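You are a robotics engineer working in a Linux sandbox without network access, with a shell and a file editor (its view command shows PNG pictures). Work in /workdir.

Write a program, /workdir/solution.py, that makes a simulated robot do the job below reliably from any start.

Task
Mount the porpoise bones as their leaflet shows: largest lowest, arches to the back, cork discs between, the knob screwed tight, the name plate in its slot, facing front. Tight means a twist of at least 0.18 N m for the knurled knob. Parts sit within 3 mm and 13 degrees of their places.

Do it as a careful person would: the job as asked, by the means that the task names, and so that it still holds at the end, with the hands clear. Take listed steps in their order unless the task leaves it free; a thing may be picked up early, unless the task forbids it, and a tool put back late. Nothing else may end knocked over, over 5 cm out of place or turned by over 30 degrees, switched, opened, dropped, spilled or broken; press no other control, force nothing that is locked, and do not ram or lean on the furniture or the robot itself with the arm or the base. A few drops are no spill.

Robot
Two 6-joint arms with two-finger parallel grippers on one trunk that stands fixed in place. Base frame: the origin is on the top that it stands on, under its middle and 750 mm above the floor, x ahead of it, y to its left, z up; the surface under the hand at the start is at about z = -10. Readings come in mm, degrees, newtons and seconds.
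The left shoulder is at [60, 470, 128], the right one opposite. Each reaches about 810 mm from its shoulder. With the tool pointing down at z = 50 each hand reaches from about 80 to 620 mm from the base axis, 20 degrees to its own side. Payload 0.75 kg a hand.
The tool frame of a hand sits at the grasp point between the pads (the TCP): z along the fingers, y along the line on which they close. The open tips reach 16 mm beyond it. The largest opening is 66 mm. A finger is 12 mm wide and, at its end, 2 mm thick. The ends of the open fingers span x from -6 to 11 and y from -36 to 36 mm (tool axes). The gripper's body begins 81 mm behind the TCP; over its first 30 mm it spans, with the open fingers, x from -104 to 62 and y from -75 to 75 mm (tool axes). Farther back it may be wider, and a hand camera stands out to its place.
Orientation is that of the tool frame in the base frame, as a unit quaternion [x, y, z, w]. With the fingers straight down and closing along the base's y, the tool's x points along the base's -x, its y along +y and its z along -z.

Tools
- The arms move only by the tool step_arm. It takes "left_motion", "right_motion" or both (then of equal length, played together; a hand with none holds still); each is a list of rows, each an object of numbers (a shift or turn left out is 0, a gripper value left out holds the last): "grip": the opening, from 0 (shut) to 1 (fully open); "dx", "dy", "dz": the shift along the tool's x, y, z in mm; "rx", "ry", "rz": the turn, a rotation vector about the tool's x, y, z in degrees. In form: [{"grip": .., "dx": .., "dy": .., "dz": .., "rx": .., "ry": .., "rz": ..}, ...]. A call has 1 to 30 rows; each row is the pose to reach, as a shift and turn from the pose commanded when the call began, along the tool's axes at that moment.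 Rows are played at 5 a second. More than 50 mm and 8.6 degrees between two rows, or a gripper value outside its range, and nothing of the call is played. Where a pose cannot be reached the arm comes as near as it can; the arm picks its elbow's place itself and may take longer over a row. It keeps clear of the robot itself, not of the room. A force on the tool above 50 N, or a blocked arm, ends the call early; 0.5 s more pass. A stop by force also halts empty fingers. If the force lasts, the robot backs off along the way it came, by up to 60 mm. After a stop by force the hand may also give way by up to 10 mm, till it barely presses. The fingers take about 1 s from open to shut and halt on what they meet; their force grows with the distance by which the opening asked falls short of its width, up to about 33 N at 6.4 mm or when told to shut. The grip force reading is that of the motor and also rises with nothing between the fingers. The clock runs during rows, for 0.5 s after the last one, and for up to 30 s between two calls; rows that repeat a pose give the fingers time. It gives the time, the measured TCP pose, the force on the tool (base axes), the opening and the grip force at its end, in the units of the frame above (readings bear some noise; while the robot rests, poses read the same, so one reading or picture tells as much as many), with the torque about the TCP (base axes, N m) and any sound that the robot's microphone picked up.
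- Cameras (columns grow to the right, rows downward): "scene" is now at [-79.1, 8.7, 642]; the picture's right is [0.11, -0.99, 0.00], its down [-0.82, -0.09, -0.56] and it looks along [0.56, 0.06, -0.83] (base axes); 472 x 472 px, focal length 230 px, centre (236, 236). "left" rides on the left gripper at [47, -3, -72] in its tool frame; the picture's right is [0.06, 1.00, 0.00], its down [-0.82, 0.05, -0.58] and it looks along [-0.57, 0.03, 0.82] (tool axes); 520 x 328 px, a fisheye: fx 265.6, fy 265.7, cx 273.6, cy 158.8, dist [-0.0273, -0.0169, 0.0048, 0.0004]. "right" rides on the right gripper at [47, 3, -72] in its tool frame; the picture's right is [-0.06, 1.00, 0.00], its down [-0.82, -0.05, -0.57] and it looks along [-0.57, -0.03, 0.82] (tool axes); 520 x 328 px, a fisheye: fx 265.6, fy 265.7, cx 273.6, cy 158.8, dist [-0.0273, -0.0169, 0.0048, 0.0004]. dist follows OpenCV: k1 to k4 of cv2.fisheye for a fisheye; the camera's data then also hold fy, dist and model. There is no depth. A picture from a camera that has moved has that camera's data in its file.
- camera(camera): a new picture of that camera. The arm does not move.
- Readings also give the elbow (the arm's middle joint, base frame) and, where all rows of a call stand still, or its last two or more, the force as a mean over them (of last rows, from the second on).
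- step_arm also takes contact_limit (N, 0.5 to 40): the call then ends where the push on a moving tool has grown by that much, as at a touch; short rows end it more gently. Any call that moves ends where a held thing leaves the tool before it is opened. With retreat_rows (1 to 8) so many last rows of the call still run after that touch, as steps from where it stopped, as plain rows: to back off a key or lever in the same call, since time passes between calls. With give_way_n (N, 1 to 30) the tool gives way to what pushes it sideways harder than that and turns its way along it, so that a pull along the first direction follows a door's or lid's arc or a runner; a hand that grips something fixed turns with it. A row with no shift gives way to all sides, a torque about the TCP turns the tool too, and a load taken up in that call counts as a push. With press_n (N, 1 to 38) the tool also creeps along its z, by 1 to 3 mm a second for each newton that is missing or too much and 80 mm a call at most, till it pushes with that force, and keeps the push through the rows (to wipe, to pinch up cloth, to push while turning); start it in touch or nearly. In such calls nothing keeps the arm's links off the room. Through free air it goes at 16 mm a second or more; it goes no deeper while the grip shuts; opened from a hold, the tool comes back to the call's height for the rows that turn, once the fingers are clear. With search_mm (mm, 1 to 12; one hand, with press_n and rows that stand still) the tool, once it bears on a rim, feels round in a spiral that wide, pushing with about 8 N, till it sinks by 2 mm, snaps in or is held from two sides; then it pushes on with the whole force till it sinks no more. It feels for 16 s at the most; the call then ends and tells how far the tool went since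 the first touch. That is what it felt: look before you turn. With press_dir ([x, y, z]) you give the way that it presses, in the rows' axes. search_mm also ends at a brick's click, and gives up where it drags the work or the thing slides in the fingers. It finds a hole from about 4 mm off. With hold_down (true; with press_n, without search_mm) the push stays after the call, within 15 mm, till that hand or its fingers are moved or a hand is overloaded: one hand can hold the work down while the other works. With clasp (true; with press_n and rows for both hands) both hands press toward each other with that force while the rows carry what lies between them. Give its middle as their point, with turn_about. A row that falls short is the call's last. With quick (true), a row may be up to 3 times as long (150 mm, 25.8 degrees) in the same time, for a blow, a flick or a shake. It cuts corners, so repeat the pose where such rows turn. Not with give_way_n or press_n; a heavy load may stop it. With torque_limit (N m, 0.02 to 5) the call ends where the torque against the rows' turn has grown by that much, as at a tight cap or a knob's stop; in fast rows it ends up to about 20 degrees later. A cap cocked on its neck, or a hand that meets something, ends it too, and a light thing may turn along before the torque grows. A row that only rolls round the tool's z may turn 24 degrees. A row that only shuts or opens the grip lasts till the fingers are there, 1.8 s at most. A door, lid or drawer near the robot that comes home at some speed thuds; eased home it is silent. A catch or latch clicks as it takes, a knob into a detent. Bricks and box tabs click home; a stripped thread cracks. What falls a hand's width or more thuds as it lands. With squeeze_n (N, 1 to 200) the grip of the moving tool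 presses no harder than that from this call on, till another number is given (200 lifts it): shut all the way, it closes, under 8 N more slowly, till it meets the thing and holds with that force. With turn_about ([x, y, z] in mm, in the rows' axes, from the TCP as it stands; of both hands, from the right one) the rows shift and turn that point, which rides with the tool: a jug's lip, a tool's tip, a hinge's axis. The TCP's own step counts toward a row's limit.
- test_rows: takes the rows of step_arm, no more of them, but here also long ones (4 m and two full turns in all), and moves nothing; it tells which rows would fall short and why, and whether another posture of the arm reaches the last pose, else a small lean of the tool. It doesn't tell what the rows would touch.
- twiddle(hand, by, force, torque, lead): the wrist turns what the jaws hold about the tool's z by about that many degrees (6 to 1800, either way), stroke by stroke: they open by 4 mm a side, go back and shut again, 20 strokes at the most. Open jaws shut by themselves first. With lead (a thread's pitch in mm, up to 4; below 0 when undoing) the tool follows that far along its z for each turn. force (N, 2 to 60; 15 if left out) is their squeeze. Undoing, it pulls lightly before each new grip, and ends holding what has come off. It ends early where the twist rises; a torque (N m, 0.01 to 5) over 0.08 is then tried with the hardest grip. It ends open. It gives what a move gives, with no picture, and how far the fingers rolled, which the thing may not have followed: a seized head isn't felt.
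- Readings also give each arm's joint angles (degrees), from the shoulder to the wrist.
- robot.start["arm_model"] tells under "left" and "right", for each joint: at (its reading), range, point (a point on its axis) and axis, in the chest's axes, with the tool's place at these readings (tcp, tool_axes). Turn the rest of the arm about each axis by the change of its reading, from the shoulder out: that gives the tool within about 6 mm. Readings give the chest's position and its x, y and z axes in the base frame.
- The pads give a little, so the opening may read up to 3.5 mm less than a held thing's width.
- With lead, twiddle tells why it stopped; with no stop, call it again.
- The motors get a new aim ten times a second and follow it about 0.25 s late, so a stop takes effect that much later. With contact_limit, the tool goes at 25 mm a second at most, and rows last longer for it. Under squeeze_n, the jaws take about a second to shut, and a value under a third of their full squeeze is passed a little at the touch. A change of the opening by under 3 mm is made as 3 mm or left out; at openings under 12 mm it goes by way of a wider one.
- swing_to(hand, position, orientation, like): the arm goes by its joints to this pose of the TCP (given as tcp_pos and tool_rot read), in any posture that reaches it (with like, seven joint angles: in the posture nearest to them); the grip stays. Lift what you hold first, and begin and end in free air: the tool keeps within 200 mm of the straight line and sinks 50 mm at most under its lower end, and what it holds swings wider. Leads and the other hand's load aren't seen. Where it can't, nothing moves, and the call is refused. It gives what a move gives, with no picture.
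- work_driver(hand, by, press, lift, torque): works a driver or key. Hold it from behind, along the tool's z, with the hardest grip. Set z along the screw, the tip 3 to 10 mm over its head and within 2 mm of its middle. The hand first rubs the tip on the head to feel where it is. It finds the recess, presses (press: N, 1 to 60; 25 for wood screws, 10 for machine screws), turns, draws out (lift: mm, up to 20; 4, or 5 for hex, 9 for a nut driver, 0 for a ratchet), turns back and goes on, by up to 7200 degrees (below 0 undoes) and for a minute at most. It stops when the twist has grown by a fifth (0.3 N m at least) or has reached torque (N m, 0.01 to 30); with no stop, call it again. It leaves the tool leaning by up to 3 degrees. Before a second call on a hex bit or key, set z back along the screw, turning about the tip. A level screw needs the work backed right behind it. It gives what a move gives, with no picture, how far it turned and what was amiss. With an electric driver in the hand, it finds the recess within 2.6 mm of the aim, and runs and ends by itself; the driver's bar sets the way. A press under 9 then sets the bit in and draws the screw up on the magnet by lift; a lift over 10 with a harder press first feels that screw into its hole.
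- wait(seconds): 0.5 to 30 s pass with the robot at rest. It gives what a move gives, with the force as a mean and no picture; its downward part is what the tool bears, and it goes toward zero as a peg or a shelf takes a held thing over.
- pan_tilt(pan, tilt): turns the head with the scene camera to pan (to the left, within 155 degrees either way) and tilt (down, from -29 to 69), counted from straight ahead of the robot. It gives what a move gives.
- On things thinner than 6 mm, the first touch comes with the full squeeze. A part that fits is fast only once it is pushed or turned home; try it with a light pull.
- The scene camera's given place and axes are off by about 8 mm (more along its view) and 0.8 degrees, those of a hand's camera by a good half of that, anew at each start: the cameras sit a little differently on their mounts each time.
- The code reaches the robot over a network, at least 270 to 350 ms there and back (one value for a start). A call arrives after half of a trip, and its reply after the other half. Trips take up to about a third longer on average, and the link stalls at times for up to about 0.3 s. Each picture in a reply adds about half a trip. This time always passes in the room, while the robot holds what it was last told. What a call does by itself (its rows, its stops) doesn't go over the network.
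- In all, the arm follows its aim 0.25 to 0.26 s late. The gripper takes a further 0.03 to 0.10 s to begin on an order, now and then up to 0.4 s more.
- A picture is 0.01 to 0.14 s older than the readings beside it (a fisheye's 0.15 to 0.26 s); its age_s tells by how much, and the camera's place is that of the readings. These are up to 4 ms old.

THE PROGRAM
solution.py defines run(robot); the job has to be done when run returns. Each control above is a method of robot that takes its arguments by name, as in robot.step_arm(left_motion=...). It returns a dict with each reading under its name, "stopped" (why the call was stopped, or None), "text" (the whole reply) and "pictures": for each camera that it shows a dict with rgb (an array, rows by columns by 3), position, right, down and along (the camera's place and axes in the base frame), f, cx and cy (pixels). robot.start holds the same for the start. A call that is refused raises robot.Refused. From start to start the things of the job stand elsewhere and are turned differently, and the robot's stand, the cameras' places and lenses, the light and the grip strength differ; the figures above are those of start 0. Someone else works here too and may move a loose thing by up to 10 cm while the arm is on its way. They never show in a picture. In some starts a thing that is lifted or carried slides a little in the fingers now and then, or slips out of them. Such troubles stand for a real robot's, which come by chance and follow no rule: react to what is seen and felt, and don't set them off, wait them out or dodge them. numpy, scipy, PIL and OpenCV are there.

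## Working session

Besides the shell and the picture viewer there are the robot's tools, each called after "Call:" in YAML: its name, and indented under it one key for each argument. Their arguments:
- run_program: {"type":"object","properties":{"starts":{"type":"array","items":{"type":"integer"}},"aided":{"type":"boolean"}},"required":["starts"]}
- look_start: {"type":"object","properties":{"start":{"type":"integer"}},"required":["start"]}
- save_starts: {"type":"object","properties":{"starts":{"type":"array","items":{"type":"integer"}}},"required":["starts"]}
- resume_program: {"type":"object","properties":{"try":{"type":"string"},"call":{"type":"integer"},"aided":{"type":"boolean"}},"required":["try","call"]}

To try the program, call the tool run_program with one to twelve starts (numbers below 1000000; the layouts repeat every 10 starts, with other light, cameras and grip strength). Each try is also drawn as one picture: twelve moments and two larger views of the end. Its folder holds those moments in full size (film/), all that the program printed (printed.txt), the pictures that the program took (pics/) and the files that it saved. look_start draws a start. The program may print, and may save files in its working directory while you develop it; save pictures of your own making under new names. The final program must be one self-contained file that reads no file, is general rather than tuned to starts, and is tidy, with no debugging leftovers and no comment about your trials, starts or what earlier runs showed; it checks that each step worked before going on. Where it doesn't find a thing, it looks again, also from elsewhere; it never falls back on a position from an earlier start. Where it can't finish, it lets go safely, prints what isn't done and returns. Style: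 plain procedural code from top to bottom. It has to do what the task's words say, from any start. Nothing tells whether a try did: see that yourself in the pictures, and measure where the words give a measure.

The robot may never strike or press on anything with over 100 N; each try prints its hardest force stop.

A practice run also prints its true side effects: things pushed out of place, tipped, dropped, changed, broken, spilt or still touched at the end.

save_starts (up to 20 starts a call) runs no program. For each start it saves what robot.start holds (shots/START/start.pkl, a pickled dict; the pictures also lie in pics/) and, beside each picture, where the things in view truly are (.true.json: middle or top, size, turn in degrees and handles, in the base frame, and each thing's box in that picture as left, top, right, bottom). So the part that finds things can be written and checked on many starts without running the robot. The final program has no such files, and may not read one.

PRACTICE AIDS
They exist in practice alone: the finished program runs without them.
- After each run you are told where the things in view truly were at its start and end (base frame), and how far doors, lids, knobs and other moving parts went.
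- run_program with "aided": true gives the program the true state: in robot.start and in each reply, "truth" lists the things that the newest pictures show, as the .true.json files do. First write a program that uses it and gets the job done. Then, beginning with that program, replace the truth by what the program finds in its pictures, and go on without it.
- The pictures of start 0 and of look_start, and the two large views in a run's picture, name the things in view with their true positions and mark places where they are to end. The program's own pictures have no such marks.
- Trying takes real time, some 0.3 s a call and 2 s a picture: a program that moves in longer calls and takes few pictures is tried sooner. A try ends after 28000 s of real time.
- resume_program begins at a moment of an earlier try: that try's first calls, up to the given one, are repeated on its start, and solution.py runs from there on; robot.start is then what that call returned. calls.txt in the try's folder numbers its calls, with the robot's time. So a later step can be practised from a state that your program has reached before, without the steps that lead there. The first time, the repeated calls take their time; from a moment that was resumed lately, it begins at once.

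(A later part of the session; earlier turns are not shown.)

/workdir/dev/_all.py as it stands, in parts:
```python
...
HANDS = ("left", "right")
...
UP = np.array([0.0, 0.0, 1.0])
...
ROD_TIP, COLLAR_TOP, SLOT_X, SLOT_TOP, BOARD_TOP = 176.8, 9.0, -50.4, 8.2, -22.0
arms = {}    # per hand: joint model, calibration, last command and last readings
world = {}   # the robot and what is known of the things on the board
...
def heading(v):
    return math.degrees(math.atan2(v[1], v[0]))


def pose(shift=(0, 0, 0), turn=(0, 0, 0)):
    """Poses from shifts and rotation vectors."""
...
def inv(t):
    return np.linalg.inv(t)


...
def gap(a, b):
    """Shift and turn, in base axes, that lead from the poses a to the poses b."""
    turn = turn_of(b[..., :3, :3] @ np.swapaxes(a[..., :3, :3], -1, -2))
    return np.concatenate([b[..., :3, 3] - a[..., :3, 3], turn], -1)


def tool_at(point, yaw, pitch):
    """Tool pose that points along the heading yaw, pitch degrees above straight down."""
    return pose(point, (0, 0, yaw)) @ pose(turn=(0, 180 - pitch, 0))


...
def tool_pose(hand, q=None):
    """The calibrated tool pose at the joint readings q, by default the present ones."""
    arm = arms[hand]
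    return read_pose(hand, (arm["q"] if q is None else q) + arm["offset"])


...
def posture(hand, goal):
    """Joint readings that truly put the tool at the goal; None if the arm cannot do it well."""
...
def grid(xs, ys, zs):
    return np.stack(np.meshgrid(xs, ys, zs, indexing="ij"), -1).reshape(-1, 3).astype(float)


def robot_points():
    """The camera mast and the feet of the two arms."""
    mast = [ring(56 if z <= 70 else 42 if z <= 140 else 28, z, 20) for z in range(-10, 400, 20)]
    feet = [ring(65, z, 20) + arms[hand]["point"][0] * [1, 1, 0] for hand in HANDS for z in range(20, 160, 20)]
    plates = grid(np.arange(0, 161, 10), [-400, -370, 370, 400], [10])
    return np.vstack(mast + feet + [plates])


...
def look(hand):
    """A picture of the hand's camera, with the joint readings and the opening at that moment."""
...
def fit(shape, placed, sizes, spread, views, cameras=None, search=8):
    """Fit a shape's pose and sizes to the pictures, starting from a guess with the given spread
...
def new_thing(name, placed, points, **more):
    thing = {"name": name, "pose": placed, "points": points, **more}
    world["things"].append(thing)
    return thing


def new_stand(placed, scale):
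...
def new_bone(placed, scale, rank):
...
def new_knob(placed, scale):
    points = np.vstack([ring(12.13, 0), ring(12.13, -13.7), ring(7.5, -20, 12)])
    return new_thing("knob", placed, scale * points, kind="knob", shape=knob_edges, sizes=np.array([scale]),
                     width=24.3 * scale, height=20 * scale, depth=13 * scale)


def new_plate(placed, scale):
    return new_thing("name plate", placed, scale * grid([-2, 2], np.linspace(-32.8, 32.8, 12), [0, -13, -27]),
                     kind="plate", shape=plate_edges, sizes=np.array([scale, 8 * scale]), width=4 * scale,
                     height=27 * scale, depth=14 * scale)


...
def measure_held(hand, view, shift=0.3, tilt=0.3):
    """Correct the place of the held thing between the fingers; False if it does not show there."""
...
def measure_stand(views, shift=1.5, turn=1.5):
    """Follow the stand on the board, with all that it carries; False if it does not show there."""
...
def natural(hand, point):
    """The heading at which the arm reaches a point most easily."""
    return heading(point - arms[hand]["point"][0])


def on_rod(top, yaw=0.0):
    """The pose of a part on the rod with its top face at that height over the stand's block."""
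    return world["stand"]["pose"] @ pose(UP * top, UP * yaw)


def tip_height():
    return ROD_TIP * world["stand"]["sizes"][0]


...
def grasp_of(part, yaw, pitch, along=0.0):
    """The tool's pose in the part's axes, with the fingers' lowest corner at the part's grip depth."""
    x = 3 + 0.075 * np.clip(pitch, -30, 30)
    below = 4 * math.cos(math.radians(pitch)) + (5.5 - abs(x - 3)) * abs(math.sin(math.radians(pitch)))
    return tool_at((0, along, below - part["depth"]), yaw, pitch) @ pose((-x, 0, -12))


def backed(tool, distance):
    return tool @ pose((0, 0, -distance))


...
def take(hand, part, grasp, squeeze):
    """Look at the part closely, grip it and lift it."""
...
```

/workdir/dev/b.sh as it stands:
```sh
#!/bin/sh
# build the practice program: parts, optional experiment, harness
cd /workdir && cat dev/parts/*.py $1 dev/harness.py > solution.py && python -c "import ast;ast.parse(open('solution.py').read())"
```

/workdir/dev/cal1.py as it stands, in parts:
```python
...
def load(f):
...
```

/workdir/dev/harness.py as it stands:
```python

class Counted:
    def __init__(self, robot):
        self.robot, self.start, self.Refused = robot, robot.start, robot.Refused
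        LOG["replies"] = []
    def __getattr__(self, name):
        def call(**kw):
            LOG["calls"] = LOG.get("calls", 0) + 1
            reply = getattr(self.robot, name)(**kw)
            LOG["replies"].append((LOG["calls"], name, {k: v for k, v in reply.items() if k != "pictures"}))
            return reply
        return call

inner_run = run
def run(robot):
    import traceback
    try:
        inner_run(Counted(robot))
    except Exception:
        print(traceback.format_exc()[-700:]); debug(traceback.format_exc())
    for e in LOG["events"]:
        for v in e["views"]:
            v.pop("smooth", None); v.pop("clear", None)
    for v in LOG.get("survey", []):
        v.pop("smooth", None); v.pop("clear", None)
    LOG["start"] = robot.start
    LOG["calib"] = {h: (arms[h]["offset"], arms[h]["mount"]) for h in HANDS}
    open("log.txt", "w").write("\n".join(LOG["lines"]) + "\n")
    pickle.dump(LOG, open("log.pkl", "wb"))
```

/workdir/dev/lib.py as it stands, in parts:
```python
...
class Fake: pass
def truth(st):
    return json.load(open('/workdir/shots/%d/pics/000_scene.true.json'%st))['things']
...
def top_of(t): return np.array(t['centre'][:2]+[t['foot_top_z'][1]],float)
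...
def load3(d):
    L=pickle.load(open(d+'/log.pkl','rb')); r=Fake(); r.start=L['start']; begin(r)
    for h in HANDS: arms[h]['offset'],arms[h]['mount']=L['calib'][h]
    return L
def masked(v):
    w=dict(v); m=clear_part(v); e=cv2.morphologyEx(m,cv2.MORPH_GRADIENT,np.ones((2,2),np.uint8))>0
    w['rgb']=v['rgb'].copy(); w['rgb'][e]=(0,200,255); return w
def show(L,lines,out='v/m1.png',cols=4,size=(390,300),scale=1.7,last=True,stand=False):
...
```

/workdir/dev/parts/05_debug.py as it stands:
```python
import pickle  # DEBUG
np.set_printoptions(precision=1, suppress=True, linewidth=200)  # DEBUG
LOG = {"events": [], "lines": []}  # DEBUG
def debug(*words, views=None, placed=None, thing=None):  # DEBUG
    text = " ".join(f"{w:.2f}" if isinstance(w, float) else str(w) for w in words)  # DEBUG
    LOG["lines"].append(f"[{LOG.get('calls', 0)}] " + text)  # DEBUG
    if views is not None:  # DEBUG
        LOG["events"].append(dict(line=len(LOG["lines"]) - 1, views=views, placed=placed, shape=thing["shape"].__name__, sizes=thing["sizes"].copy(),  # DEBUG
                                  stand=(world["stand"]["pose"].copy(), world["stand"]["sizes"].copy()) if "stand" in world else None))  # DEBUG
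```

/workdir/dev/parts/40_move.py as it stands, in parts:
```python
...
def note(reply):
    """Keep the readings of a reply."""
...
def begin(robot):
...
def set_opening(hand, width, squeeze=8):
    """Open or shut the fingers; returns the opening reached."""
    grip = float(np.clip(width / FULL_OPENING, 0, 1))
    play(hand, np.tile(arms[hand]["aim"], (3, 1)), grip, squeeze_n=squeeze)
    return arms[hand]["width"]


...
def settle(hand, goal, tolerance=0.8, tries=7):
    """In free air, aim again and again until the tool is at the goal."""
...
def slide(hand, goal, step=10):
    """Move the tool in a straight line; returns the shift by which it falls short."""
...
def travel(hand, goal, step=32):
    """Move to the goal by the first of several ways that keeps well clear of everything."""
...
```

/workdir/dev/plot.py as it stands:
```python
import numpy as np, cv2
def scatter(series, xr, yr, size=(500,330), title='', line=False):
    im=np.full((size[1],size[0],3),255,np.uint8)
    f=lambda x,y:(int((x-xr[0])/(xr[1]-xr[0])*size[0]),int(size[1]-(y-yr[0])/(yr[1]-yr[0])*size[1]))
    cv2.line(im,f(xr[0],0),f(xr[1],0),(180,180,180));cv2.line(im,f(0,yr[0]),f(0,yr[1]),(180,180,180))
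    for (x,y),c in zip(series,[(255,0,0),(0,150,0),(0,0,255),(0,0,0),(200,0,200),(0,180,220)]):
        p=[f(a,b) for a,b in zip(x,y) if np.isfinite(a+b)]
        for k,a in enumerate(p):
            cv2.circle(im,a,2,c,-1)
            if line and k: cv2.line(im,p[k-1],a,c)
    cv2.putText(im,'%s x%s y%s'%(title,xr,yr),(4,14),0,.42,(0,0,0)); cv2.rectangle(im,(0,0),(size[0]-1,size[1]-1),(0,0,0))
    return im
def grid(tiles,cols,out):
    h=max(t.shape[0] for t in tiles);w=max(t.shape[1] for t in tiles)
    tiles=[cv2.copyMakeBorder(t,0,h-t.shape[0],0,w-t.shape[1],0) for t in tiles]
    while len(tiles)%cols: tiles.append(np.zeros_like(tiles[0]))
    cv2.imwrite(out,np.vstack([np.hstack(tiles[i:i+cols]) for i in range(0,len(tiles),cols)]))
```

```bash
cd /workdir && sed -n '16,200p' runs/013_start10/log.txt | cut -c1-150 | awk '/down/{printf "%s", substr($0,index($0,"down")+4); f=1; next} {if(f)print ""; f=0; print}' | sed 's/  */ /g' | grep -v "before closing" | cut -c1-330; echo; tail -22 runs/013_start18/log.txt | cut -c1-200
```

```text
[105] stand [-0.5 0.1 0.1 -0.1 0.2 -0. ] 99.70 0.84
[105] plan bone 1 (np.float64(3.318382268810997), 'right') (0, 45, 30)
[110] measure bone 1 2 [ 0.8 1.1 -1.3 0. 0. -0.2] 0.92
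[113] measure bone 1 3 [-0.1 0.1 -0.1 0. 0. 0. ] 0.91
[117] width 38.10 39.80
[118] held bone 1 [ 0.3 0.6 0.4 -0.1 -0. -0.4] 0.79 0.76 [ 0.1 0.6 0.8 -1. -0.5 -0.6]
[120] held bone 1 [-0.1 0.1 0.1 -0.1 -0. -0.1] 0.82 0.78 [-0.1 0. 0.2 -1.2 -0.5 -0.4]
[122] held bone 1 [ 0. 0. 0.1 -0.1 -0. 0.2] 0.83 0.80 [-0. -0. 0.1 -1.1 -0.3 -0.1]
[122] stand [-0.3 0.2 0. 0. 0. 0. ] 0.85
 6 [ 0.3 0.1 1.4 -0.1 -0.1 0.2] 13 [ 0.6 -0. -0.7 -0.1 -0. -0.1] 20 [-0.4 -0.2 -0. 0.1 0. -0. ] 28 [ 0.3 0.3 -1.9 -0.2 -0.1 0.1] 40 [-0. -0.1 -0.6 -0.1 0.1 0.2] 60 [ 0.3 0.6 -2.3 -0.3 0. 0.2] 85 [ 0.1 0.4 -0.8 -0.3 -0.1 -0. ] 115 [-0.3 0.6 -1.8 -0.1 0. 0.2] 158 [-0.1 1. -1.8 -0.2 0.1 0.1]
[135] low
[140] stand [-0.5 -0.2 0. 0. 0. 0.1] 0.83
[140] seat [-0.1 0.1 0.1 -0. -0. -0.5] 0.80
[140] plan cork disc 1 (np.float64(0.7909771634573305), 'left') (-331.7517651521832, 270, 30)
[146] measure cork disc 1 2 [ 0.2 0.4 -0.4 0. 0. 0. ] 0.78
[150] measure cork disc 1 3 [0. 0.2 0.1 0. 0. 0. ] 0.77
[155] width 23.50 24.30
[156] held cork disc 1 [-0.8 0.4 -0.5 0. -0.3 -0. ] 0.87 0.86 [-1. 0.5 0. 0.1 -1.1 -0.1]
[158] held cork disc 1 [-0.2 -0.1 -0. 0. 0.1 -0. ] 0.73 0.69 [-0.1 -0.2 -0.4 1.2 0.4 -0.7]
[160] held cork disc 1 [-0. -0. 0.1 -0. 0.1 0. ] 0.86 0.93 [-0.4 -0. 1.1 -0.3 -0.7 0.2]
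[160] stand [ 0.7 0.6 -0. 0. 0. 0. ] 1.00
 6 [-0. 0.1 -0.5 -0.1 -0.1 0. ] 13 [-0.2 -0.8 0.2 0. 0.3 0.1] 20 [-0. -0.1 0.9 -0.1 -0.1 -0. ] 28 [-0.1 -0.9 0.2 -0. 0.3 -0.1] 40 [-0.4 0.1 0.4 0. 0.3 -0. ] 60 [ 0.4 0.1 -1.2 0. 0.1 0.3] 85 [ 0.1 -0.6 -0.4 -0.1 0.1 0.2] 115 [ 0.6 -0.5 -0.1 -0.1 0.1 -0.1] 140 [ 0.3 -0.3 0.8 -0. -0. -0.1]
[172] low
[177] stand [ 0.6 -0.5 -0. -0. -0. -0.2] 0.79
[177] seat [0.2 0. 0.2 0. 0. 0. ] 0.84
[177] plan bone 2 (np.float64(2.6217786955853413), 'left') (0, -45, 22)
[182] measure bone 2 2 [ 0.8 0.4 -0.8 0. 0. 0. ] 0.97
[185] measure bone 2 3 [-0. -0. 0.4 0. 0. -0. ] 0.98
[190] width 35.20 36.84
[191] held bone 2 [-0.7 0.3 -0.2 0.6 -0.1 0.1] 0.93 0.92 [-0.8 0.3 -0.1 1.5 -0.4 0.3]
[193] held bone 2 [-0. 0. 0. 0.1 -0. 0.1] 0.82 0.83 [-0. 0. 0.1 0.9 -0.3 0.3]
[195] held bone 2 [-0. -0. 0.1 0.1 0.1 -0.1] 0.93 0.93 [-0.1 0. 0.2 1.1 -0. 0.2]
[195] stand [-0.1 0. 0. 0. 0. 0. ] 0.68
 6 [-0.1 -0.3 -0.2 0. 0.1 -0.1] 13 [-0.2 -0.1 -0.1 0. 0. -0.2] 20 [-0.3 -0.2 1.9 -0.1 0.1 -0.2] 28 [-0.5 -0.2 -0.4 0.2 0.1 -0.3] 40 [-0.2 0.1 -0.3 0.1 0. 0. ] 60 [-0.5 -0.2 0.4 0.2 -0.1 -0.1] 85 [-0.2 -0.1 -2.3 0.5 0.1 -0.3] 115 [-0.5 -0.1 -1. 0.4 0.2 -0.3] 127 [-0.1 0.1 5.5 -0.2 -0.2 0.1]
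[206] low
[211] stand [-0.3 0.3 0. 0. 0. 0. ] 0.77
[211] seat [ 0.1 -0.1 0.4 0. 0. 0. ] 0.77
[211] plan cork disc 2 (np.float64(0.997102470949843), 'left') (-331.47297633968594, 270, 22)
[216] measure cork disc 2 2 [ 0.2 0.3 -0.7 0. 0. 0. ] 0.77
[221] measure cork disc 2 3 [ 0.1 0.1 -0.1 0. 0. 0. ] 0.77
[225] width 23.50 24.30
[226] held cork disc 2 [-0.3 0.5 -0.3 -0. -0.3 0. ] 0.86 0.83 [-0.6 0.4 0.1 0.5 -1.9 -0.2]
[228] held cork disc 2 [-0.2 -0.1 -0.1 -0. -0. 0. ] 0.79 0.83 [-0.4 -0.2 0.4 -0.3 -0.7 0.1]
[230] held cork disc 2 [-0. -0.1 0.1 0. 0.1 -0. ] 0.90 0.93 [-0.4 -0.1 0.9 0.3 -0.5 -0.1]
[230] stand [-0.1 -0.1 0. 0. 0. 0. ] 0.89
 6 [ 0.1 -0.1 -0.4 0.2 0.1 0.3] 13 [0.2 0.4 0.7 0.2 0.1 0.3] 20 [ 0.1 0.3 0.5 -0. -0.1 0.1] 28 [ 0.2 0.2 -0.2 0.1 -0. -0. ] 40 [-0.4 0.1 -0.8 0.3 0.3 0.1] 60 [0.3 0.3 0.3 0.4 0.1 0.2] 85 [ 0.3 -0.1 -1. 0.4 0.2 0.1] 112 [ 0.5 -0.1 4.5 -0.2 -0.2 0.1]
[243] low
[248] stand [ 0.3 -0.2 -0. -0. -0. -0. ] 0.79
[248] seat [ 0.2 0. -0. 0. 0. 0. ] 0.83
[248] plan bone 3 (np.float64(1.9269040623024805), 'left') (0, -45, 30)
[253] measure bone 3 2 [ 0.5 0.1 -0.2 0. 0. 0.1] 0.96
[256] measure bone 3 3 [-0. -0. -0.1 0. 0. -0. ] 0.95
[260] width 32.10 33.88
[261] held bone 3 [-0.2 0.4 0.4 0.4 -0.3 -0. ] 0.94 0.96 [-0.2 0.4 0.5 0.9 -0.5 0.2]
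[263] held bone 3 [-0.1 0. 0.1 0. -0. 0.1] 0.87 0.88 [-0.1 0. 0.3 0.6 -0.2 0.3]
[265] held bone 3 [ 0. -0. 0.1 0.1 0.1 -0.2] 0.87 0.89 [-0. 0. 0.2 0. 0.4 -0.5]
[265] stand [-0.2 -0. 0. 0. 0. 0. ] 1.00
 6 [ 0.4 -0.2 0.6 -0.2 -0.3 0.2] 13 [-0.4 -1.2 -0.7 0.1 -0. 0. ] 20 [ 0.2 -0.2 3.6 -0.1 -0. 0. ] 28 [ 0.1 -0.1 -0.1 0. -0.2 0.1] 40 [-0.3 0. -0.6 -0.2 -0. 0. ] 60 [-0.1 -0. -0.6 0.1 -0. -0.1] 85 [ 0.2 0.1 -1.8 0.3 -0.1 -0. ] 111 [ 0.1 -0. 0.9 0.2 -0.1 -0. ]
[275] low
[280] stand [ 0.3 -0.1 -0. -0. -0. -0. ] 0.74
[280] seat [ 0. 0.2 1.1 -0. -0. -0.2] 0.77
[280] plan cork disc 3 (np.float64(1.0667017859317098), 'right') (-30.050956260061895, 90, 22)
[286] measure cork disc 3 2 [-1.1 -0.4 -0. 0. 0. -0. ] 0.78
[289] measure cork disc 3 3 [-0. -0.2 0.1 0. 0. -0. ] 0.78
[296] width 23.50 24.30
[297] held cork disc 3 [ 2.1 0.7 1.3 0.7 -1.2 -0.3] 0.20 0.86 [ 2.1 0.7 1.3 0.7 -1.2 -0.3]
[299] held cork disc 3 [-0.1 -0. 0. 0. 0. -0. ] 0.62 0.66 [-0.3 -0. 0.6 -0.4 0.4 0.2]
[301] held cork disc 3 [-0. 0. 0.1 -0. 0.1 0. ] 0.97 0.97 [-0.2 -0. 0.5 -0.7 0.4 0.2]
[301] stand [-0.8 0.1 0. 0. 0. 0. ] 0.75
 6 [ 0.2 -0.4 0.3 -0. -0.1 0.1] 13 [-0.1 0.1 0.6 0. 0. 0.1] 20 [ 0. 0.6 3.5 0.3 -0.1 -0.2] 28 [-0.3 -0.2 7.4 0.9 -0.4 -0.1]
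[308] low
[313] stand [-0. -0.8 0. 0. 0. 0.4] 0.79
[313] seat [-0.1 0.1 -0.9 0. 0. 0. ] 0.65
[313] plan bone 4 (np.float64(1.5161510510136722), 'right') (0, 45, 22)
[318] measure bone 4 2 [ 0.3 0.5 -0.2 0. 0. -0.1] 0.94
[321] measure bone 4 3 [ 0.1 0.2 -0.3 0. 0. -0.1] 0.92
[326] width 29.30 30.92
[327] held bone 4 [-0.3 0.5 -0.2 0.2 -0.2 0.2] 0.91 0.91 [-0.3 0.5 -0.2 0.7 -0.2 0.5]
[329] held bone 4 [ 0. 0. -0. 0. -0. 0.] 0.88 0.89 [ 0. 0. -0. 0.3 -0.1 0.1]
[331] held bone 4 [ 0. 0. 0.1 -0.1 0.2 0.1] 0.93 0.96 [-0. -0. 0.1 0.1 0.7 0.6]
[331] stand [-0.2 0. 0. 0. 0. 0. ] 0.70
 6 [-0.4 1.2 -0.1 -0.1 0. 0.2] 13 [ 0.4 0.8 -0.1 -0.1 0. 0.2] 20 [ 0.4 0.3 4.3 0.2 -0.2 -0.1] 28 [ 0.3 0.1 -0.2 -0.1 -0.1 -0. ] 40 [-0. -0.1 0.8 0.2 -0.1 -0. ] 60 [-0. 0.1 -1.7 0.2 -0.1 -0. ] 85 [ 0.3 0.9 1.1 0.2 -0.2 0.3]
[341] low
[346] stand [ 0.2 0.4 -0. -0. -0. -0.1] 0.74
[346] seat [0. 0. 1.3 0. 0. 0.8] 0.72
[346] plan cork disc 4 (np.float64(0.6311657457170726), 'right') (-30.307075112229768, 90, 30)
[351] measure cork disc 4 2 [-1.2 -1.1 0.1 0. 0. -0. ] 0.77
[355] measure cork disc 4 3 [-0. -0.1 0.2 0. 0. -0. ] 0.77
[359] width 23.50 24.30
[360] held cork disc 4 [ 0.4 0.5 0.4 -0.1 -0. 0. ] 0.79 0.79 [ 0. 0.6 1.2 -0.6 -0.5 0.3]
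[362] held cork disc 4 [-0.1 0.1 0. -0. 0. 0. ] 0.89 0.86 [-0.5 0.1 1.1 -0. -0.7 0. ]
[364] held cork disc 4 [-0.5 0. 1. -0. -0.5 0. ] 0.82 0.93 [-0.5 0. 1. -0. -0.5 0. ]
[364] stand [-0.1 -0.2 0. 0. 0. 0. ] 0.89
 6 [ 1.1 -0.3 1.1 -0.1 -0.2 -0.2] 13 [ 0.9 -0.8 1.3 -0.2 -0.2 -0.2] 20 [ 0.2 0. 0.1 0. -0.2 -0. ] 28 [-0.2 0.1 -1.6 0. -0.2 0. ] 40 [-0.1 0.5 -0.9 0.1 -0.1 0. ] 60 [-0.2 0.1 1.2 0.2 -0.2 0. ]
[372] low
[377] stand [ 0.1 0.5 -0. 0. 0. 0.2] 0.72
[377] seat [-0.1 -0.1 -0. 0. 0. 0. ] 0.66
[377] plan bone 5 (np.float64(0.6730293340015759), 'left') (0, -45, 30)
[383] measure bone 5 2 [0.2 0.6 0.1 0. 0. 0.3] 0.90
[387] measure bone 5 3 [-0. 0.2 0.3 0. 0. 0.1] 0.90
[390] width 26.40 27.96
[391] held bone 5 [-0.1 0.4 0.5 0.1 -0.1 0.1] 0.85 0.83 [-0.3 0.4 1.1 0.8 -0.3 0.1]
[393] held bone 5 [-0. -0. 0.1 0. -0. 0.1] 0.75 0.74 [-0.2 0. 0.4 0.6 -0.2 0.2]
[395] held bone 5 [-0. 0. 0.1 0. -0. -0. ] 0.88 0.89 [-0.3 0. 0.8 0.9 -0.2 -0.4]
[395] stand [ 0.5 0.4 -0. 0. 0. 0. ] 1.00
 6 [-0.1 -0.6 1.2 -0.2 -0.4 -0.2] 13 [-0. -1.5 0.2 -0. 0.1 0.1] 20 [ 0.2 -0.1 4.2 -0.5 -0.4 0.2] 28 [ 0.2 -0.3 1. 0.1 -0.2 0.2] 40 [-0.2 0.3 0.1 -0. -0.1 -0.2] 59 [ 0.1 -0.2 1.7 -0.1 -0.1 0. ]
[405] low
[410] stand [ 0.4 -0.6 -0. -0. -0. -0.6] 0.64
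[410] seat [-0.2 0.1 1.2 0. 0. 0.5] 0.76
[410] plan cork disc 5 (np.float64(0.36437951556912945), 'right') (-30.002551138240733, 90, 30)
[416] measure cork disc 5 2 [-1.5 -1.1 0.2 0. 0. -0. ] 0.77
[419] measure cork disc 5 3 [-0.1 -0. -0.1 0. 0. -0. ] 0.77
[422] width 23.50 24.30
[423] held cork disc 5 [-0.1 0.6 0.1 0.1 -0.2 -0.1] 0.86 0.86 [-0.6 0.6 1. 0.6 -1.1 -0.3]
[425] held cork disc 5 [-0.1 0. -0. 0. 0. -0. ] 0.75 0.75 [-0.4 0.1 0.5 0.8 -0.4 -0.4]
[427] held cork disc 5 [ 0. 0.1 0.1 0. 0. -0. ] 0.94 0.97 [-0.4 0.1 1. 0.3 -0.7 -0.2]
[427] stand [-0.6 0.2 0. 0. 0. 0. ] 0.74
 6 [-0.1 0.5 -0.8 0.1 0.1 -0.1]

[193] held bone 2 [ 0.1 -0.  -0.  -0.1 -0.1  0.1] 0.80 0.80 [ 0.3 -0.1 -0.3 -1.4 -0.8 -0.6]
[193] stand [ 0.3 -0.4  0.   0.   0.   0. ] 0.88
[197]   down 6 [ 0.4 -0.8 -0.  -0.3 -0.2  0. ]
[198]   down 13 [-0.1 -0.3 -0.8 -0.3 -0.1  0.2]
[199]   down 20 [-0.6  0.1 -0.6 -0.1 -0.   0.5]
[200]   down 28 [-0.6  0.2 -0.2 -0.   0.   0.2]
[201]   down 40 [-0.9  0.3 -1.1 -0.1  0.1  0.7]
[202]   down 60 [-0.4 -0.1 -0.1 -0.   0.1  0.1]
[203]   down 85 [-1.1 -0.  -1.  -0.1  0.1  0.5]
[204]   down 115 [-1.   0.2 -0.3 -0.1  0.1  0.5]
[205]   down 154 [-0.6  0.3  0.8 -0.  -0.   0.6]
[206] low
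[211] stand [-0.3 -0.  -0.  -0.   0.   0.2] 0.66
[211] seat [ 0.1  0.1  0.6  0.  -0.  -0. ] 0.74
[211] plan cork disc 2 (np.float64(1.718687195966507), 'left') (-344.70946660522986, 285, 35)
[217] measure cork disc 2 2 [-0.7  0.7  1.6  0.   0.   0. ] 0.78
[221] measure cork disc 2 3 [-0.1  0.3  0.   0.   0.   0. ] 0.80
[224] before closing [ 0.3 -0.6  0.6  0.1 -0.2 -0.1]
[225] width 25.10 26.99
[226] held cork disc 2 [ 0.3  0.8  0.2 -0.1 -0.4  0.1] 0.83 0.83 [ 0.2  0.8  0.4 -0.3 -0.8  0.2]
[228] held cork disc 2 [-0.1 -0.   0.   0.   0.  -0. ] 0.90 0.90 [-0.4  0.1  0.9  0.1 -0.7 -0.1]
[230] TROUBLE the left arm stopped: stopped in row 11 (left hand): the held thing left the tool; the commanded pose is now the measured one
```

View /workdir/runs/013_start10/film.png

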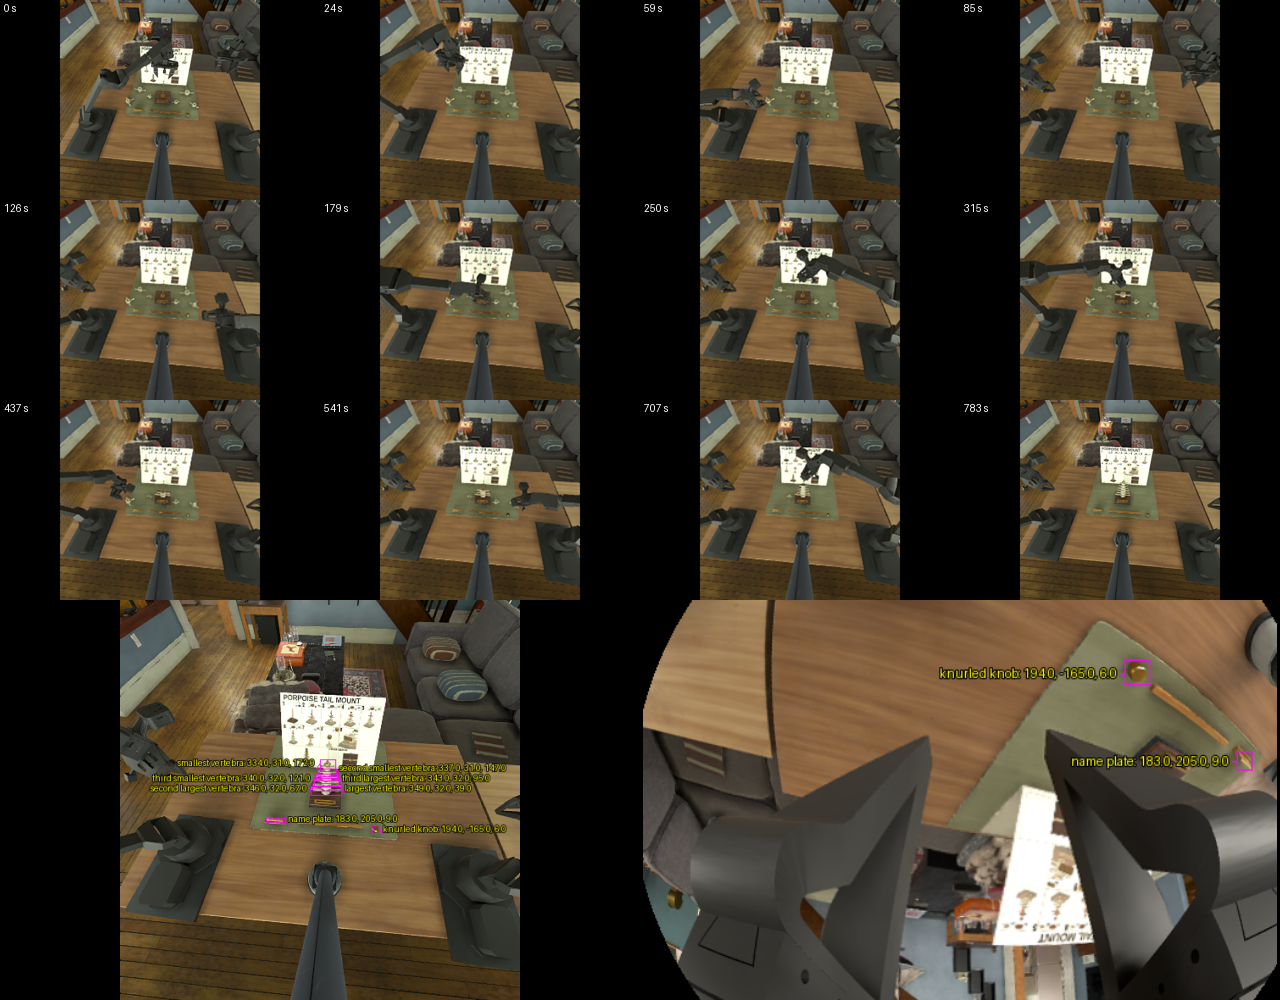

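```bash
cd /workdir && cat >> dev/parts/05_debug.py <<'E'
def checkpoint(tag):  # DEBUG
    w = {k: v for k, v in world.items() if k not in ("robot", "views")}  # DEBUG
    for t in w["things"]:  # DEBUG
        if "shape" in t: t["shape"] = t["shape"].__name__  # DEBUG
    pickle.dump((arms, w), open(f"state{LOG.get('calls', 0)}.pkl", "wb"))  # DEBUG
    for t in w["things"]:  # DEBUG
        if "shape" in t: t["shape"] = globals()[t["shape"]]  # DEBUG
    debug("checkpoint", tag)  # DEBUG
def restore(robot, path):  # DEBUG
    a, w = pickle.load(open(path, "rb"))  # DEBUG
    arms.update(a); world.update(w); world["robot"] = robot  # DEBUG
    LOG["calls"] = int(path.split("state")[-1][:-4])  # DEBUG
    for t in w["things"]:  # DEBUG
        if "shape" in t: t["shape"] = globals()[t["shape"]]  # DEBUG

E
python - <<'E'
p='/workdir/dev/harness.py'; s=open(p).read()
s=s.replace('''    LOG["start"] = robot.start
''','''    LOG["arms"] = {h: {k: v for k, v in arms[h].items() if k != "held"} for h in HANDS}
''').replace('''    LOG["calib"] = {h: (arms[h]["offset"], arms[h]["mount"]) for h in HANDS}
''','')
open(p,'w').write(s)
p='/workdir/dev/lib.py'; s=open(p).read()
s=s.replace("""    L=pickle.load(open(d+'/log.pkl','rb')); r=Fake(); r.start=L['start']; begin(r)
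""","""    L=pickle.load(open(d+'/log.pkl','rb'))
    if 'arms' in L:
        arms.update(L['arms']); arms['left']['held']=arms['right']['held']=None
        world.update({"things": [], "mounted": [], "floor": 0.0, "fixed points": robot_points()}); return L
    r=Fake(); r.start=L['start']; begin(r)
""")
open(p,'w').write(s)
E
cat > dev/t11.py <<'E'
from lib import *
L=load3('runs/013_start10'); last={}
for e in L['events']:
    name=L['lines'][e['line']]
    if '[87]' in name: last[name.split('measure ')[1].split(' 40')[0]]=e
e=L['events'][-1]; P,sz=e['stand']; s=sz[0]
world['stand']=new_stand(P,s); world['stand']['sizes']=sz; world['floor']=P[2,3]+BOARD_TOP*s
top=COLLAR_TOP*s
for k in range(6):
    b=new_bone(None,s,k); top+=b['height']; b['pose']=on_rod(top); world['mounted'].append(b); top+=4.8*s
print(top-4.8*s,sz,tip_height())
new_knob(last['knob']['placed'],s); pl=new_plate(last['name plate']['placed'],s)
new_thing("rail", last['cork disc 3']['placed'], s * grid([-5.5, 5.5], np.arange(-125, 126, 4), [-4.8]))
new_thing("holder", pl["pose"].copy(), s * grid([-8, 8], np.arange(-41, 42, 4), [-19]))
t=[t for t in L['truth'] if 'leaflet' in t['name']][0]; sx,sy,sz=t['size']
pts = grid([0], np.linspace(-sx/2,sx/2,30), np.linspace(0,sz,20)); pts[:,0] = -sy/2*(1-pts[:,2]/sz)
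new_thing("leaflet", pose(t["centre"][:2] + [t["foot_top_z"][0]], (0, 0, t["yaw"] + 90)), pts)
note(L['replies'][-1][2])
os.chdir('runs/013_start10'); LOG['calls']=479; checkpoint('x'); os.chdir('../..')
print(L['replies'][-1][2]['text']); print(arms['left']['range'], arms['left']['point'])
for st in range(10):
    t=[t for t in truth(st) if 'stand' in t['name']][0]; c=top_of(t)+[5,0,0]; row=[]
    for hand in HANDS:
        arms[hand]['offset']*=0; nat=natural(hand,c); r=[]
        for p in (0,5,10,15,20,25,30):
            ok=[a for a in range(-180,181,10) if posture(hand,tool_at(c+UP*16,nat+a,p)) is not None]
            r.append('%d..%d(%d)'%(min(ok),max(ok),len(ok)) if ok else '-')
        print(st,hand,' '.join(r))
E
python dev/t11.py
```

```text
161.4 [  1.  161.4] 176.8
t: 783.3
left_tcp_pos: [169.2, 393.0, 271.7]
left_tool_rot: [0.269, 0.945, -0.061, 0.177]
left_wrist_force: [-0.5, 0.7, 0.6]
left_torque: [-0.02, -0.03, -0.02]
left_gripper_width: 36.5
left_finger_force: 0.0
left_joint angles: [35.3, -56.5, 0.0, 124.2, -0.1, 90.8, 3.4]
left_elbow: [-117.0, 596.0, 342.9]
right_tcp_pos: [167.2, -400.3, 270.0]
right_tool_rot: [-0.253, 0.952, 0.051, 0.164]
right_wrist_force: [0.3, -1.1, 0.8]
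right_torque: [0.01, 0.03, 0.03]
right_gripper_width: 36.5
right_finger_force: 0.0
right_joint angles: [33.7, -56.5, 0.0, 124.1, -0.5, 92.6, 3.7]
right_elbow: [-120.9, -589.9, 342.9]
right joints allow a turn about the tool's z of: [170.0, -180.0]
chest position: [-0.0, 0.0, 128.1]
chest axes: [[1.0, 0.0, 0.0], [0.0, 1.0, 0.0], [0.0, 0.0, 1.0]]
head pan, tilt: [6.8, 59.0]
[[-175.  175.]
 [-104.   70.]
 [   2.  178.]
 [-175.  175.]
 [-105.  126.]
 [-175.  175.]] [[ 60.  470.   80.1]
 [ 60.  470.  128.1]
 [196.4 265.1 309.7]
 [300.8 108.3 376.9]
 [353.   29.9 410.6]
 [351.4  32.2 305.9]]
0 left -170..170(35) -170..170(35) -120..120(25) -110..110(23) -100..100(21) -100..100(21) -100..100(21)
0 right - - -20..20(5) -50..50(11) -60..60(13) -60..60(13) -70..70(15)Traceback (most recent call last):
  File "/workdir/dev/t11.py", line 22, in <module>
    t=[t for t in truth(st) if 'stand' in t['name']][0]; c=top_of(t)+[5,0,0]; row=[]
      ~~~~~~~~~~~~~~~~~~~~~~~~~~~~~~~~~~~~~~~~~~~~~~^^^
IndexError: list index out of range
```

```bash
cd /workdir && cat > dev/t12.py <<'E'
from lib import *
L=load3('runs/013_start10')
for st,c in enumerate([(320,31,195),(256,-56,200),(391,-34,197),(281,-50,191),(352,-60,213),(262,-55,205),(317,-95,214),(265,-49,195),(338,-100,223),(336,-38,216),(400,0,225)]):
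    c=np.array(c)+[5,0,0.]
    for hand in HANDS:
        arms[hand]['offset']*=0; nat=natural(hand,c); r=[]
        for p in (0,5,10,15,20,25,30):
            ok=[a for a in range(-180,181,10) if posture(hand,tool_at(c+UP*16,nat+a,p)) is not None]
            r.append('%d:±%d'%(p,max(ok)) if ok else '-')
        print(st,hand,' '.join(r))
E
python dev/t12.py
cat > dev/x4.py <<'E'
def run(robot):
    restore(robot, "/workdir/runs/013_start10/state479.pkl")
    knob = [t for t in world["things"] if t["name"] == "knob"][0]
    hand, pitch = "right", 20
    s = knob["sizes"][0]
    grasp = grasp_of(knob, natural(hand, knob["pose"][:3, 3]) - heading(knob["pose"][:3, 0]), pitch)
    take(hand, knob, grasp, 10)
    easy = natural(hand, on_rod(0)[:3, 3]) - heading(on_rod(0)[:3, 0])
    turn = easy - (heading(grasp[:3, 1]) - 90)
    tool_for = lambda top, more=0: on_rod(top, turn + more) @ inv(knob["in hand"])
    over = tip_height() + knob["height"]
    travel(hand, tool_for(over + 20, 35))
    view = look(hand); measure_held(hand, view); measure_stand([view], 0.5, 0)
    settle(hand, tool_for(over + 2, 35), 0.5)
    debug("over", gap(tool_for(over + 2, 35), tool_pose(hand)), views=[look(hand)], placed=tool_pose(hand) @ knob["in hand"], thing=knob)
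    checkpoint("over")
    for d in (2, 4, 6, 8, 10, 12):
        short = slide(hand, tool_for(over - d, 35), 6)
        r = LOG["replies"][-1][2]
        debug("down", d, gap(tool_for(over - d, 35), tool_pose(hand)), r["right_wrist_force"], r["right_torque"], views=[look(hand)], placed=tool_pose(hand) @ knob["in hand"], thing=knob)
        if short[2] < -3.5: break
    checkpoint("on")
    top = (inv(on_rod(0)) @ tool_pose(hand) @ knob["in hand"])[2, 3]
    for stroke in range(6):
        for a in (10, -15, -40):
            slide(hand, tool_for(top - 3, a), 20)
            r = LOG["replies"][-1][2]
            debug(" turn", a, gap(tool_for(top, a), tool_pose(hand)), r["right_wrist_force"], r["right_torque"], r["text"].count("sound"))
        top = (inv(on_rod(0)) @ tool_pose(hand) @ knob["in hand"])[2, 3]
        view = look(hand); measure_held(hand, view)
        slide(hand, tool_for(top, -40), 20)
        set_opening(hand, knob["width"] + 8)
        slide(hand, tool_for(top, 35), 30)
        settle(hand, tool_for(top, 35), 0.7)
        view = look(hand); view["any edge"] = .4
        placed, _, share = fit(knob_edges, on_rod(top), knob["sizes"], [.5, .5, 2, 2, 2, 0], [view])
        debug("knob", over - top, gap(on_rod(over), placed), share, views=[view], placed=placed, thing=knob)
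        checkpoint("stroke")
        set_opening(hand, 0, 10)
    set_opening(hand, knob["width"] + 8); arms[hand]["held"] = None
    slide(hand, backed(tool_pose(hand), 40))
    robot.camera(camera="scene")
E
dev/b.sh dev/x4.py
```

```text
0 left 0:±170 5:±170 10:±120 15:±110 20:±100 25:±100 30:±100
0 right - - 10:±20 15:±50 20:±60 25:±60 30:±70
1 left - - 10:±20 15:±50 20:±60 25:±70 30:±70
1 right 0:±170 5:±170 10:±170 15:±170 20:±150 25:±130 30:±120
2 left - - - - 20:±0 25:±30 30:±40
2 right - - 10:±50 15:±70 20:±70 25:±70 30:±80
3 left - - 10:±20 15:±50 20:±60 25:±70 30:±70
3 right 0:±170 5:±170 10:±170 15:±170 20:±140 25:±130 30:±120
4 left - - - - - 25:±20 30:±40
4 right 0:±170 5:±170 10:±120 15:±110 20:±100 25:±100 30:±100
5 left - - - 15:±40 20:±60 25:±60 30:±70
5 right 0:±170 5:±170 10:±170 15:±170 20:±140 25:±130 30:±120
6 left - - - - - - 30:±20
6 right 0:±170 5:±170 10:±170 15:±170 20:±140 25:±130 30:±120
7 left - - 10:±40 15:±60 20:±60 25:±70 30:±70
7 right 0:±170 5:±170 10:±170 15:±170 20:±140 25:±130 30:±120
8 left - - - - - - -
8 right 0:±170 5:±170 10:±170 15:±150 20:±130 25:±120 30:±110
9 left - - - - 20:±30 25:±50 30:±50
9 right 0:±170 5:±110 10:±100 15:±90 20:±90 25:±90 30:±90
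10 left - - - - 20:±20 25:±40 30:±50
10 right - - - - 20:±20 25:±40 30:±50
```

Call:
resume_program:
  try: "013_start10"
  call: 479
  aided: true

```text
start 10: the program ran to its end; ended at 785 s after 2 calls; force stops 0; side effects: none; picture: runs/014_start10/film.png
truly, at the start (base frame, mm): largest vertebra middle [414.0, -162.0, 8.0], turned -84.0 degrees; cork disc middle [191.0, 98.0, 7.0], turned -88.0 degrees; second largest vertebra middle [395.0, 231.0, 8.0], turned -94.0 degrees; cork disc middle [193.0, 50.0, 7.0], turned -88.0 degrees; third largest vertebra middle [261.0, 284.0, 7.0], turned -144.0 degrees; cork disc middle [195.0, 2.0, 7.0], turned -88.0 degrees; third smallest vertebra middle [293.0, -224.0, 7.0], turned -123.0 degrees; cork disc middle [197.0, -47.0, 7.0], turned -88.0 degrees; second smallest vertebra middle [302.0, -75.0, 6.0], turned -81.0 degrees; cork disc middle [199.0, -95.0, 7.0], turned -88.0 degrees; smallest vertebra middle [325.0, 137.0, 6.0], turned -93.0 degrees; name plate middle [182.0, 205.0, 9.0], turned -88.0 degrees; knurled knob middle [193.0, -164.0, 6.0], turned -33.0 degrees; bone display stand middle [320.0, 31.0, 95.0], turned -88.0 degrees; tail bone project board middle [407.0, 35.0, -3.0], turned -88.0 degrees; tail bone leaflet middle [558.0, 41.0, 122.0], turned -88.0 degrees
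truly, at the end (base frame, mm): largest vertebra middle [349.0, 32.0, 39.0], turned -88.0 degrees; cork disc middle [325.0, 31.0, 159.0], turned -117.0 degrees; second largest vertebra middle [346.0, 32.0, 67.0], turned -88.0 degrees; cork disc middle [325.0, 30.0, 134.0], turned -117.0 degrees; third largest vertebra middle [343.0, 32.0, 95.0], turned -88.0 degrees; cork disc middle [325.0, 31.0, 108.0], turned -127.0 degrees; third smallest vertebra middle [340.0, 32.0, 121.0], turned -87.0 degrees; cork disc middle [326.0, 31.0, 81.0], turned -57.0 degrees; second smallest vertebra middle [337.0, 31.0, 147.0], turned -87.0 degrees; cork disc middle [326.0, 31.0, 54.0], turned -57.0 degrees; smallest vertebra middle [334.0, 31.0, 172.0], turned -88.0 degrees; name plate middle [183.0, 205.0, 9.0], turned -88.0 degrees; knurled knob middle [194.0, -165.0, 6.0], turned -33.0 degrees
d, path[1:] + droop + arm["trim"] + friction * np.clip(way / 0.06, -1, 1))
    ~~~~^^^^^^^^^^^^^^^^^^^^^^^^^^^^^^^^^^^^^^^^^^^^^^^^^^^^^^^^^^^^^^^^^^^^^^^^^^^^^^
  File "solution.py", line 341, in play
    reply = note(world["robot"].step_arm(**{hand + "_motion": rows}, **options))
                 ~~~~~~~~~~~~~~~~~~~~~~~^^^^^^^^^^^^^^^^^^^^^^^^^^^^^^^^^^^^^^^
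  File "solution.py", line 1120, in call
    reply = getattr(self.robot, name)(**kw)
           ~~~~~~~~~~~~^^
Refused: row 1 steps farther than a row can; nothing moved
```

```bash
cd /workdir && sed -i 's|    knob = \[t for t in world\["things"\] if t\["name"\] == "knob"\]\[0\]|    for h in HANDS: rest_here(h)\n&|' dev/x4.py && dev/b.sh dev/x4.py
```

```text
(no output)
```

Call:
resume_program:
  try: "013_start10"
  call: 479
  aided: true

```text
start 10: the program ran to its end; ended at 965 s after 109 calls; force stops 0; side effects: none; picture: runs/015_start10/film.png
truly, at the start (base frame, mm): largest vertebra middle [414.0, -162.0, 8.0], turned -84.0 degrees; cork disc middle [191.0, 98.0, 7.0], turned -88.0 degrees; second largest vertebra middle [395.0, 231.0, 8.0], turned -94.0 degrees; cork disc middle [193.0, 50.0, 7.0], turned -88.0 degrees; third largest vertebra middle [261.0, 284.0, 7.0], turned -144.0 degrees; cork disc middle [195.0, 2.0, 7.0], turned -88.0 degrees; third smallest vertebra middle [293.0, -224.0, 7.0], turned -123.0 degrees; cork disc middle [197.0, -47.0, 7.0], turned -88.0 degrees; second smallest vertebra middle [302.0, -75.0, 6.0], turned -81.0 degrees; cork disc middle [199.0, -95.0, 7.0], turned -88.0 degrees; smallest vertebra middle [325.0, 137.0, 6.0], turned -93.0 degrees; name plate middle [182.0, 205.0, 9.0], turned -88.0 degrees; knurled knob middle [193.0, -164.0, 6.0], turned -33.0 degrees; bone display stand middle [320.0, 31.0, 95.0], turned -88.0 degrees; tail bone project board middle [407.0, 35.0, -3.0], turned -88.0 degrees; tail bone leaflet middle [558.0, 41.0, 122.0], turned -88.0 degrees
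truly, at the end (base frame, mm): largest vertebra middle [349.0, 32.0, 39.0], turned -87.0 degrees; cork disc middle [326.0, 31.0, 159.0], turned -117.0 degrees; second largest vertebra middle [346.0, 32.0, 67.0], turned -87.0 degrees; third largest vertebra middle [343.0, 32.0, 95.0], turned -88.0 degrees; third smallest vertebra middle [340.0, 32.0, 121.0], turned -87.0 degrees; second smallest vertebra middle [338.0, 32.0, 147.0], turned -88.0 degrees; smallest vertebra middle [334.0, 32.0, 172.0], turned -87.0 degrees; name plate middle [183.0, 204.0, 9.0], turned -88.0 degrees; knurled knob middle [326.0, 31.0, 195.0], turned -104.0 degrees; bone display stand middle [321.0, 31.0, 95.0], turned -88.0 degrees; tail bone project board middle [408.0, 34.0, -3.0], turned -88.0 degrees; tail bone leaflet middle [557.0, 41.0, 122.0], turned -88.0 degrees
```

```bash
cd /workdir && cat runs/015*/log.txt | sed 's/  */ /g' | cut -c1-170; head -3 runs/015*/calls.txt; tail -2 runs/015*/calls.txt
```

```text
[486] measure knob 2 [-0.3 -0.2 -0.3 2.5 -1.6 -0. ] 0.99
[489] measure knob 3 [ 0. -0.1 0.2 0.3 -0.1 0. ] 0.96
[491] before closing [-0.6 0.1 0.1 -0. 0.2 0. ]
[492] width 23.50 24.30
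[493] held knob [ 0. 0.7 0. -0.2 0. 0.1] 1.00 1.00 [ 0.2 0.3 -0.2 -3.1 -0.3 1.1]
[495] held knob [-0. -0. -0. -0. -0. 0.] 1.00 1.00 [ 0.2 -0.3 -0.7 -1.7 1.4 0.6]
[497] held knob [-0.1 -0. -0.1 -0. -0. 0. ] 0.85 0.95 [ 0.1 -0.1 -0.6 -0. 0.8 -0. ]
[497] stand [-0.4 -0.5 0. 0. 0. 0. ] 0.53
[501] over [-0.6 -0.4 -0.2 -0.3 0.3 0.2]
[501] checkpoint over
[503] down 2 [-0.1 0.8 0.4 0.2 0.1 0.2] [4.0, 6.1, 2.1] [0.0, -0.03, -0.02]
[505] down 4 [-0.5 0.6 1.7 0.4 0.2 0.2] [3.1, 5.2, 1.2] [-0.02, 0.07, -0.02]
[507] down 6 [-0.7 0.4 1.5 0.3 0.1 0.1] [2.4, 4.8, 1.4] [-0.03, 0.0, -0.03]
[509] down 8 [-0.8 -0.1 -1. -0. 0.2 -0. ] [0.8, 0.5, 6.0] [-0.07, 0.13, -0.01]
[511] down 10 [-0.8 -0.4 1. 0. 0. 0.3] [0.0, 1.2, 1.7] [-0.08, 0.13, -0.02]
[513] down 12 [-0.8 -0.3 2.9 0.3 -0.2 0.2] [1.1, -0.3, 8.0] [-0.16, 0.01, -0.01]
[513] checkpoint on
[514] turn 10 [-0.5 -0.4 -0.1 0.6 -0.1 0.6] [1.2, 2.7, -2.0] [0.09, -0.06, 0.03] 0
[515] turn -15 [-0.1 0.1 -0.3 0.6 -0. 0.5] [-2.6, -6.3, 1.5] [0.0, -0.08, 0.05] 0
[516] turn -40 [ 0.2 0.1 -0.4 0.4 -0. 0.7] [-2.3, -4.9, 0.0] [0.05, -0.03, 0.08] 0
[517] held knob [ 0.1 -0.1 -0. 0. -0. -0. ] 0.95 0.94 [ 0.6 0.1 -0.1 1.2 -2.8 -0.4]
[525] knob 9.54 [ -0.4 0.1 -10.1 0.5 1.8 -0. ] 0.78
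[525] checkpoint stroke
[527] turn 10 [-0.6 0.3 0.4 0.4 -0.3 0.2] [2.7, 6.0, 2.2] [-0.01, 0.03, 0.07] 0
[528] turn -15 [-0.1 0.4 0.4 0.3 -0.2 0.5] [-2.1, -3.2, 0.4] [-0.03, 0.04, 0.06] 0
[529] turn -40 [ 0.4 0.2 -0. 0.2 -0.3 0.3] [-1.1, -3.9, 1.2] [0.17, 0.06, 0.07] 0
[530] held knob [ 0.4 0. 0.1 0. 0. -0. ] 1.00 1.00 [ 1. 0.2 -0.1 1. -2.5 -0.3]
[536] knob 9.54 [-0.6 -0.5 -9.4 -0.5 0.7 0. ] 0.84
[536] checkpoint stroke
[538] turn 10 [-0.4 0.3 0.2 0.2 -0.2 0.6] [3.4, 6.2, -0.5] [0.04, 0.05, 0.04] 0
[539] turn -15 [-0.1 0.3 0. 0.4 -0.3 0.2] [-1.2, -1.9, 0.8] [0.02, 0.03, 0.05] 0
[540] turn -40 [ 0.3 0.1 -0.3 0.5 -0.2 0.2] [-0.7, -1.2, -0.3] [-0.07, 0.04, 0.07] 0
[541] held knob [ 1. 0. -0.3 0.3 -2.4 -0.1] 0.89 1.00 [ 1. 0. -0.3 0.3 -2.4 -0.1]
[546] knob 9.88 [ -0.4 -0. -10.3 0.5 1.1 -0. ] 0.77
[546] checkpoint stroke
[548] turn 10 [-0.5 0.1 -0.4 0.2 -0.4 0.3] [4.4, 5.6, 1.6] [-0.02, 0.04, 0.05] 0
[549] turn -15 [-0.1 0.1 -0.5 0.5 -0.1 0.3] [-3.2, -4.6, -0.8] [-0.02, -0.07, 0.05] 0
[550] turn -40 [ 0.3 -0. -0.7 0.4 -0.3 0.3] [-1.0, -2.2, 0.4] [0.03, 0.06, 0.05] 0
[551] held knob [ 0. 0. -0.1 0. -0. -0. ] 0.94 1.00 [ 0.9 0.1 -0.7 0.4 -3.5 -0.1]
[555] knob 10.62 [ -0.7 -0.4 -10.3 -0.4 1. -0. ] 0.90
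[555] checkpoint stroke
[557] turn 10 [-0.5 0.7 -0.5 0.4 -0.4 0.6] [2.9, 7.4, 1.9] [-0.04, 0.06, 0.06] 0
[558] turn -15 [ 0.2 0.5 -0.6 0.6 -0.3 0.4] [-1.8, -3.2, -0.5] [0.03, -0.01, 0.05] 0
[559] turn -40 [ 0.8 0.2 -0.8 0.4 -0.1 0.4] [-0.9, -3.8, 0.4] [0.03, 0.01, 0.04] 0
[560] held knob [-0.2 -0. -0.3 0. -0.1 -0. ] 0.94 1.00 [ 0.8 0.2 -1.6 1. -1.3 -0.3]
[568] knob 11.43 [ -0.5 -0.2 -10.8 0.3 1.2 -0. ] 0.65
[568] checkpoint stroke
[570] turn 10 [ 0.3 2. -0.6 0.4 -0.3 0.3] [4.2, 7.5, 2.5] [-0.05, -0.06, 0.01] 0
[571] turn -15 [ 1.3 1.5 -0.7 0.5 -0.2 0.4] [0.3, -0.7, 0.0] [-0.04, -0.06, 0.02] 0
[572] turn -40 [ 2. 0.6 -1.1 0.6 -0.3 0.1] [0.0, -1.8, 0.5] [-0.03, -0.04, 0.04] 0
[573] held knob [ 1.7 0.1 -2.6 0.3 -1.3 -0.1] 0.72 1.00 [ 1.7 0.1 -2.6 0.3 -1.3 -0.1]
[584] knob 12.58 [ -0.5 -0.2 -10.8 -0. 2.3 -0. ] 0.79
[584] checkpoint stroke
1 4.5 s step_arm
2 5.5 s swing_to
3 8.9 s step_arm
587 964.2 s step_arm
588 964.5 s camera
```

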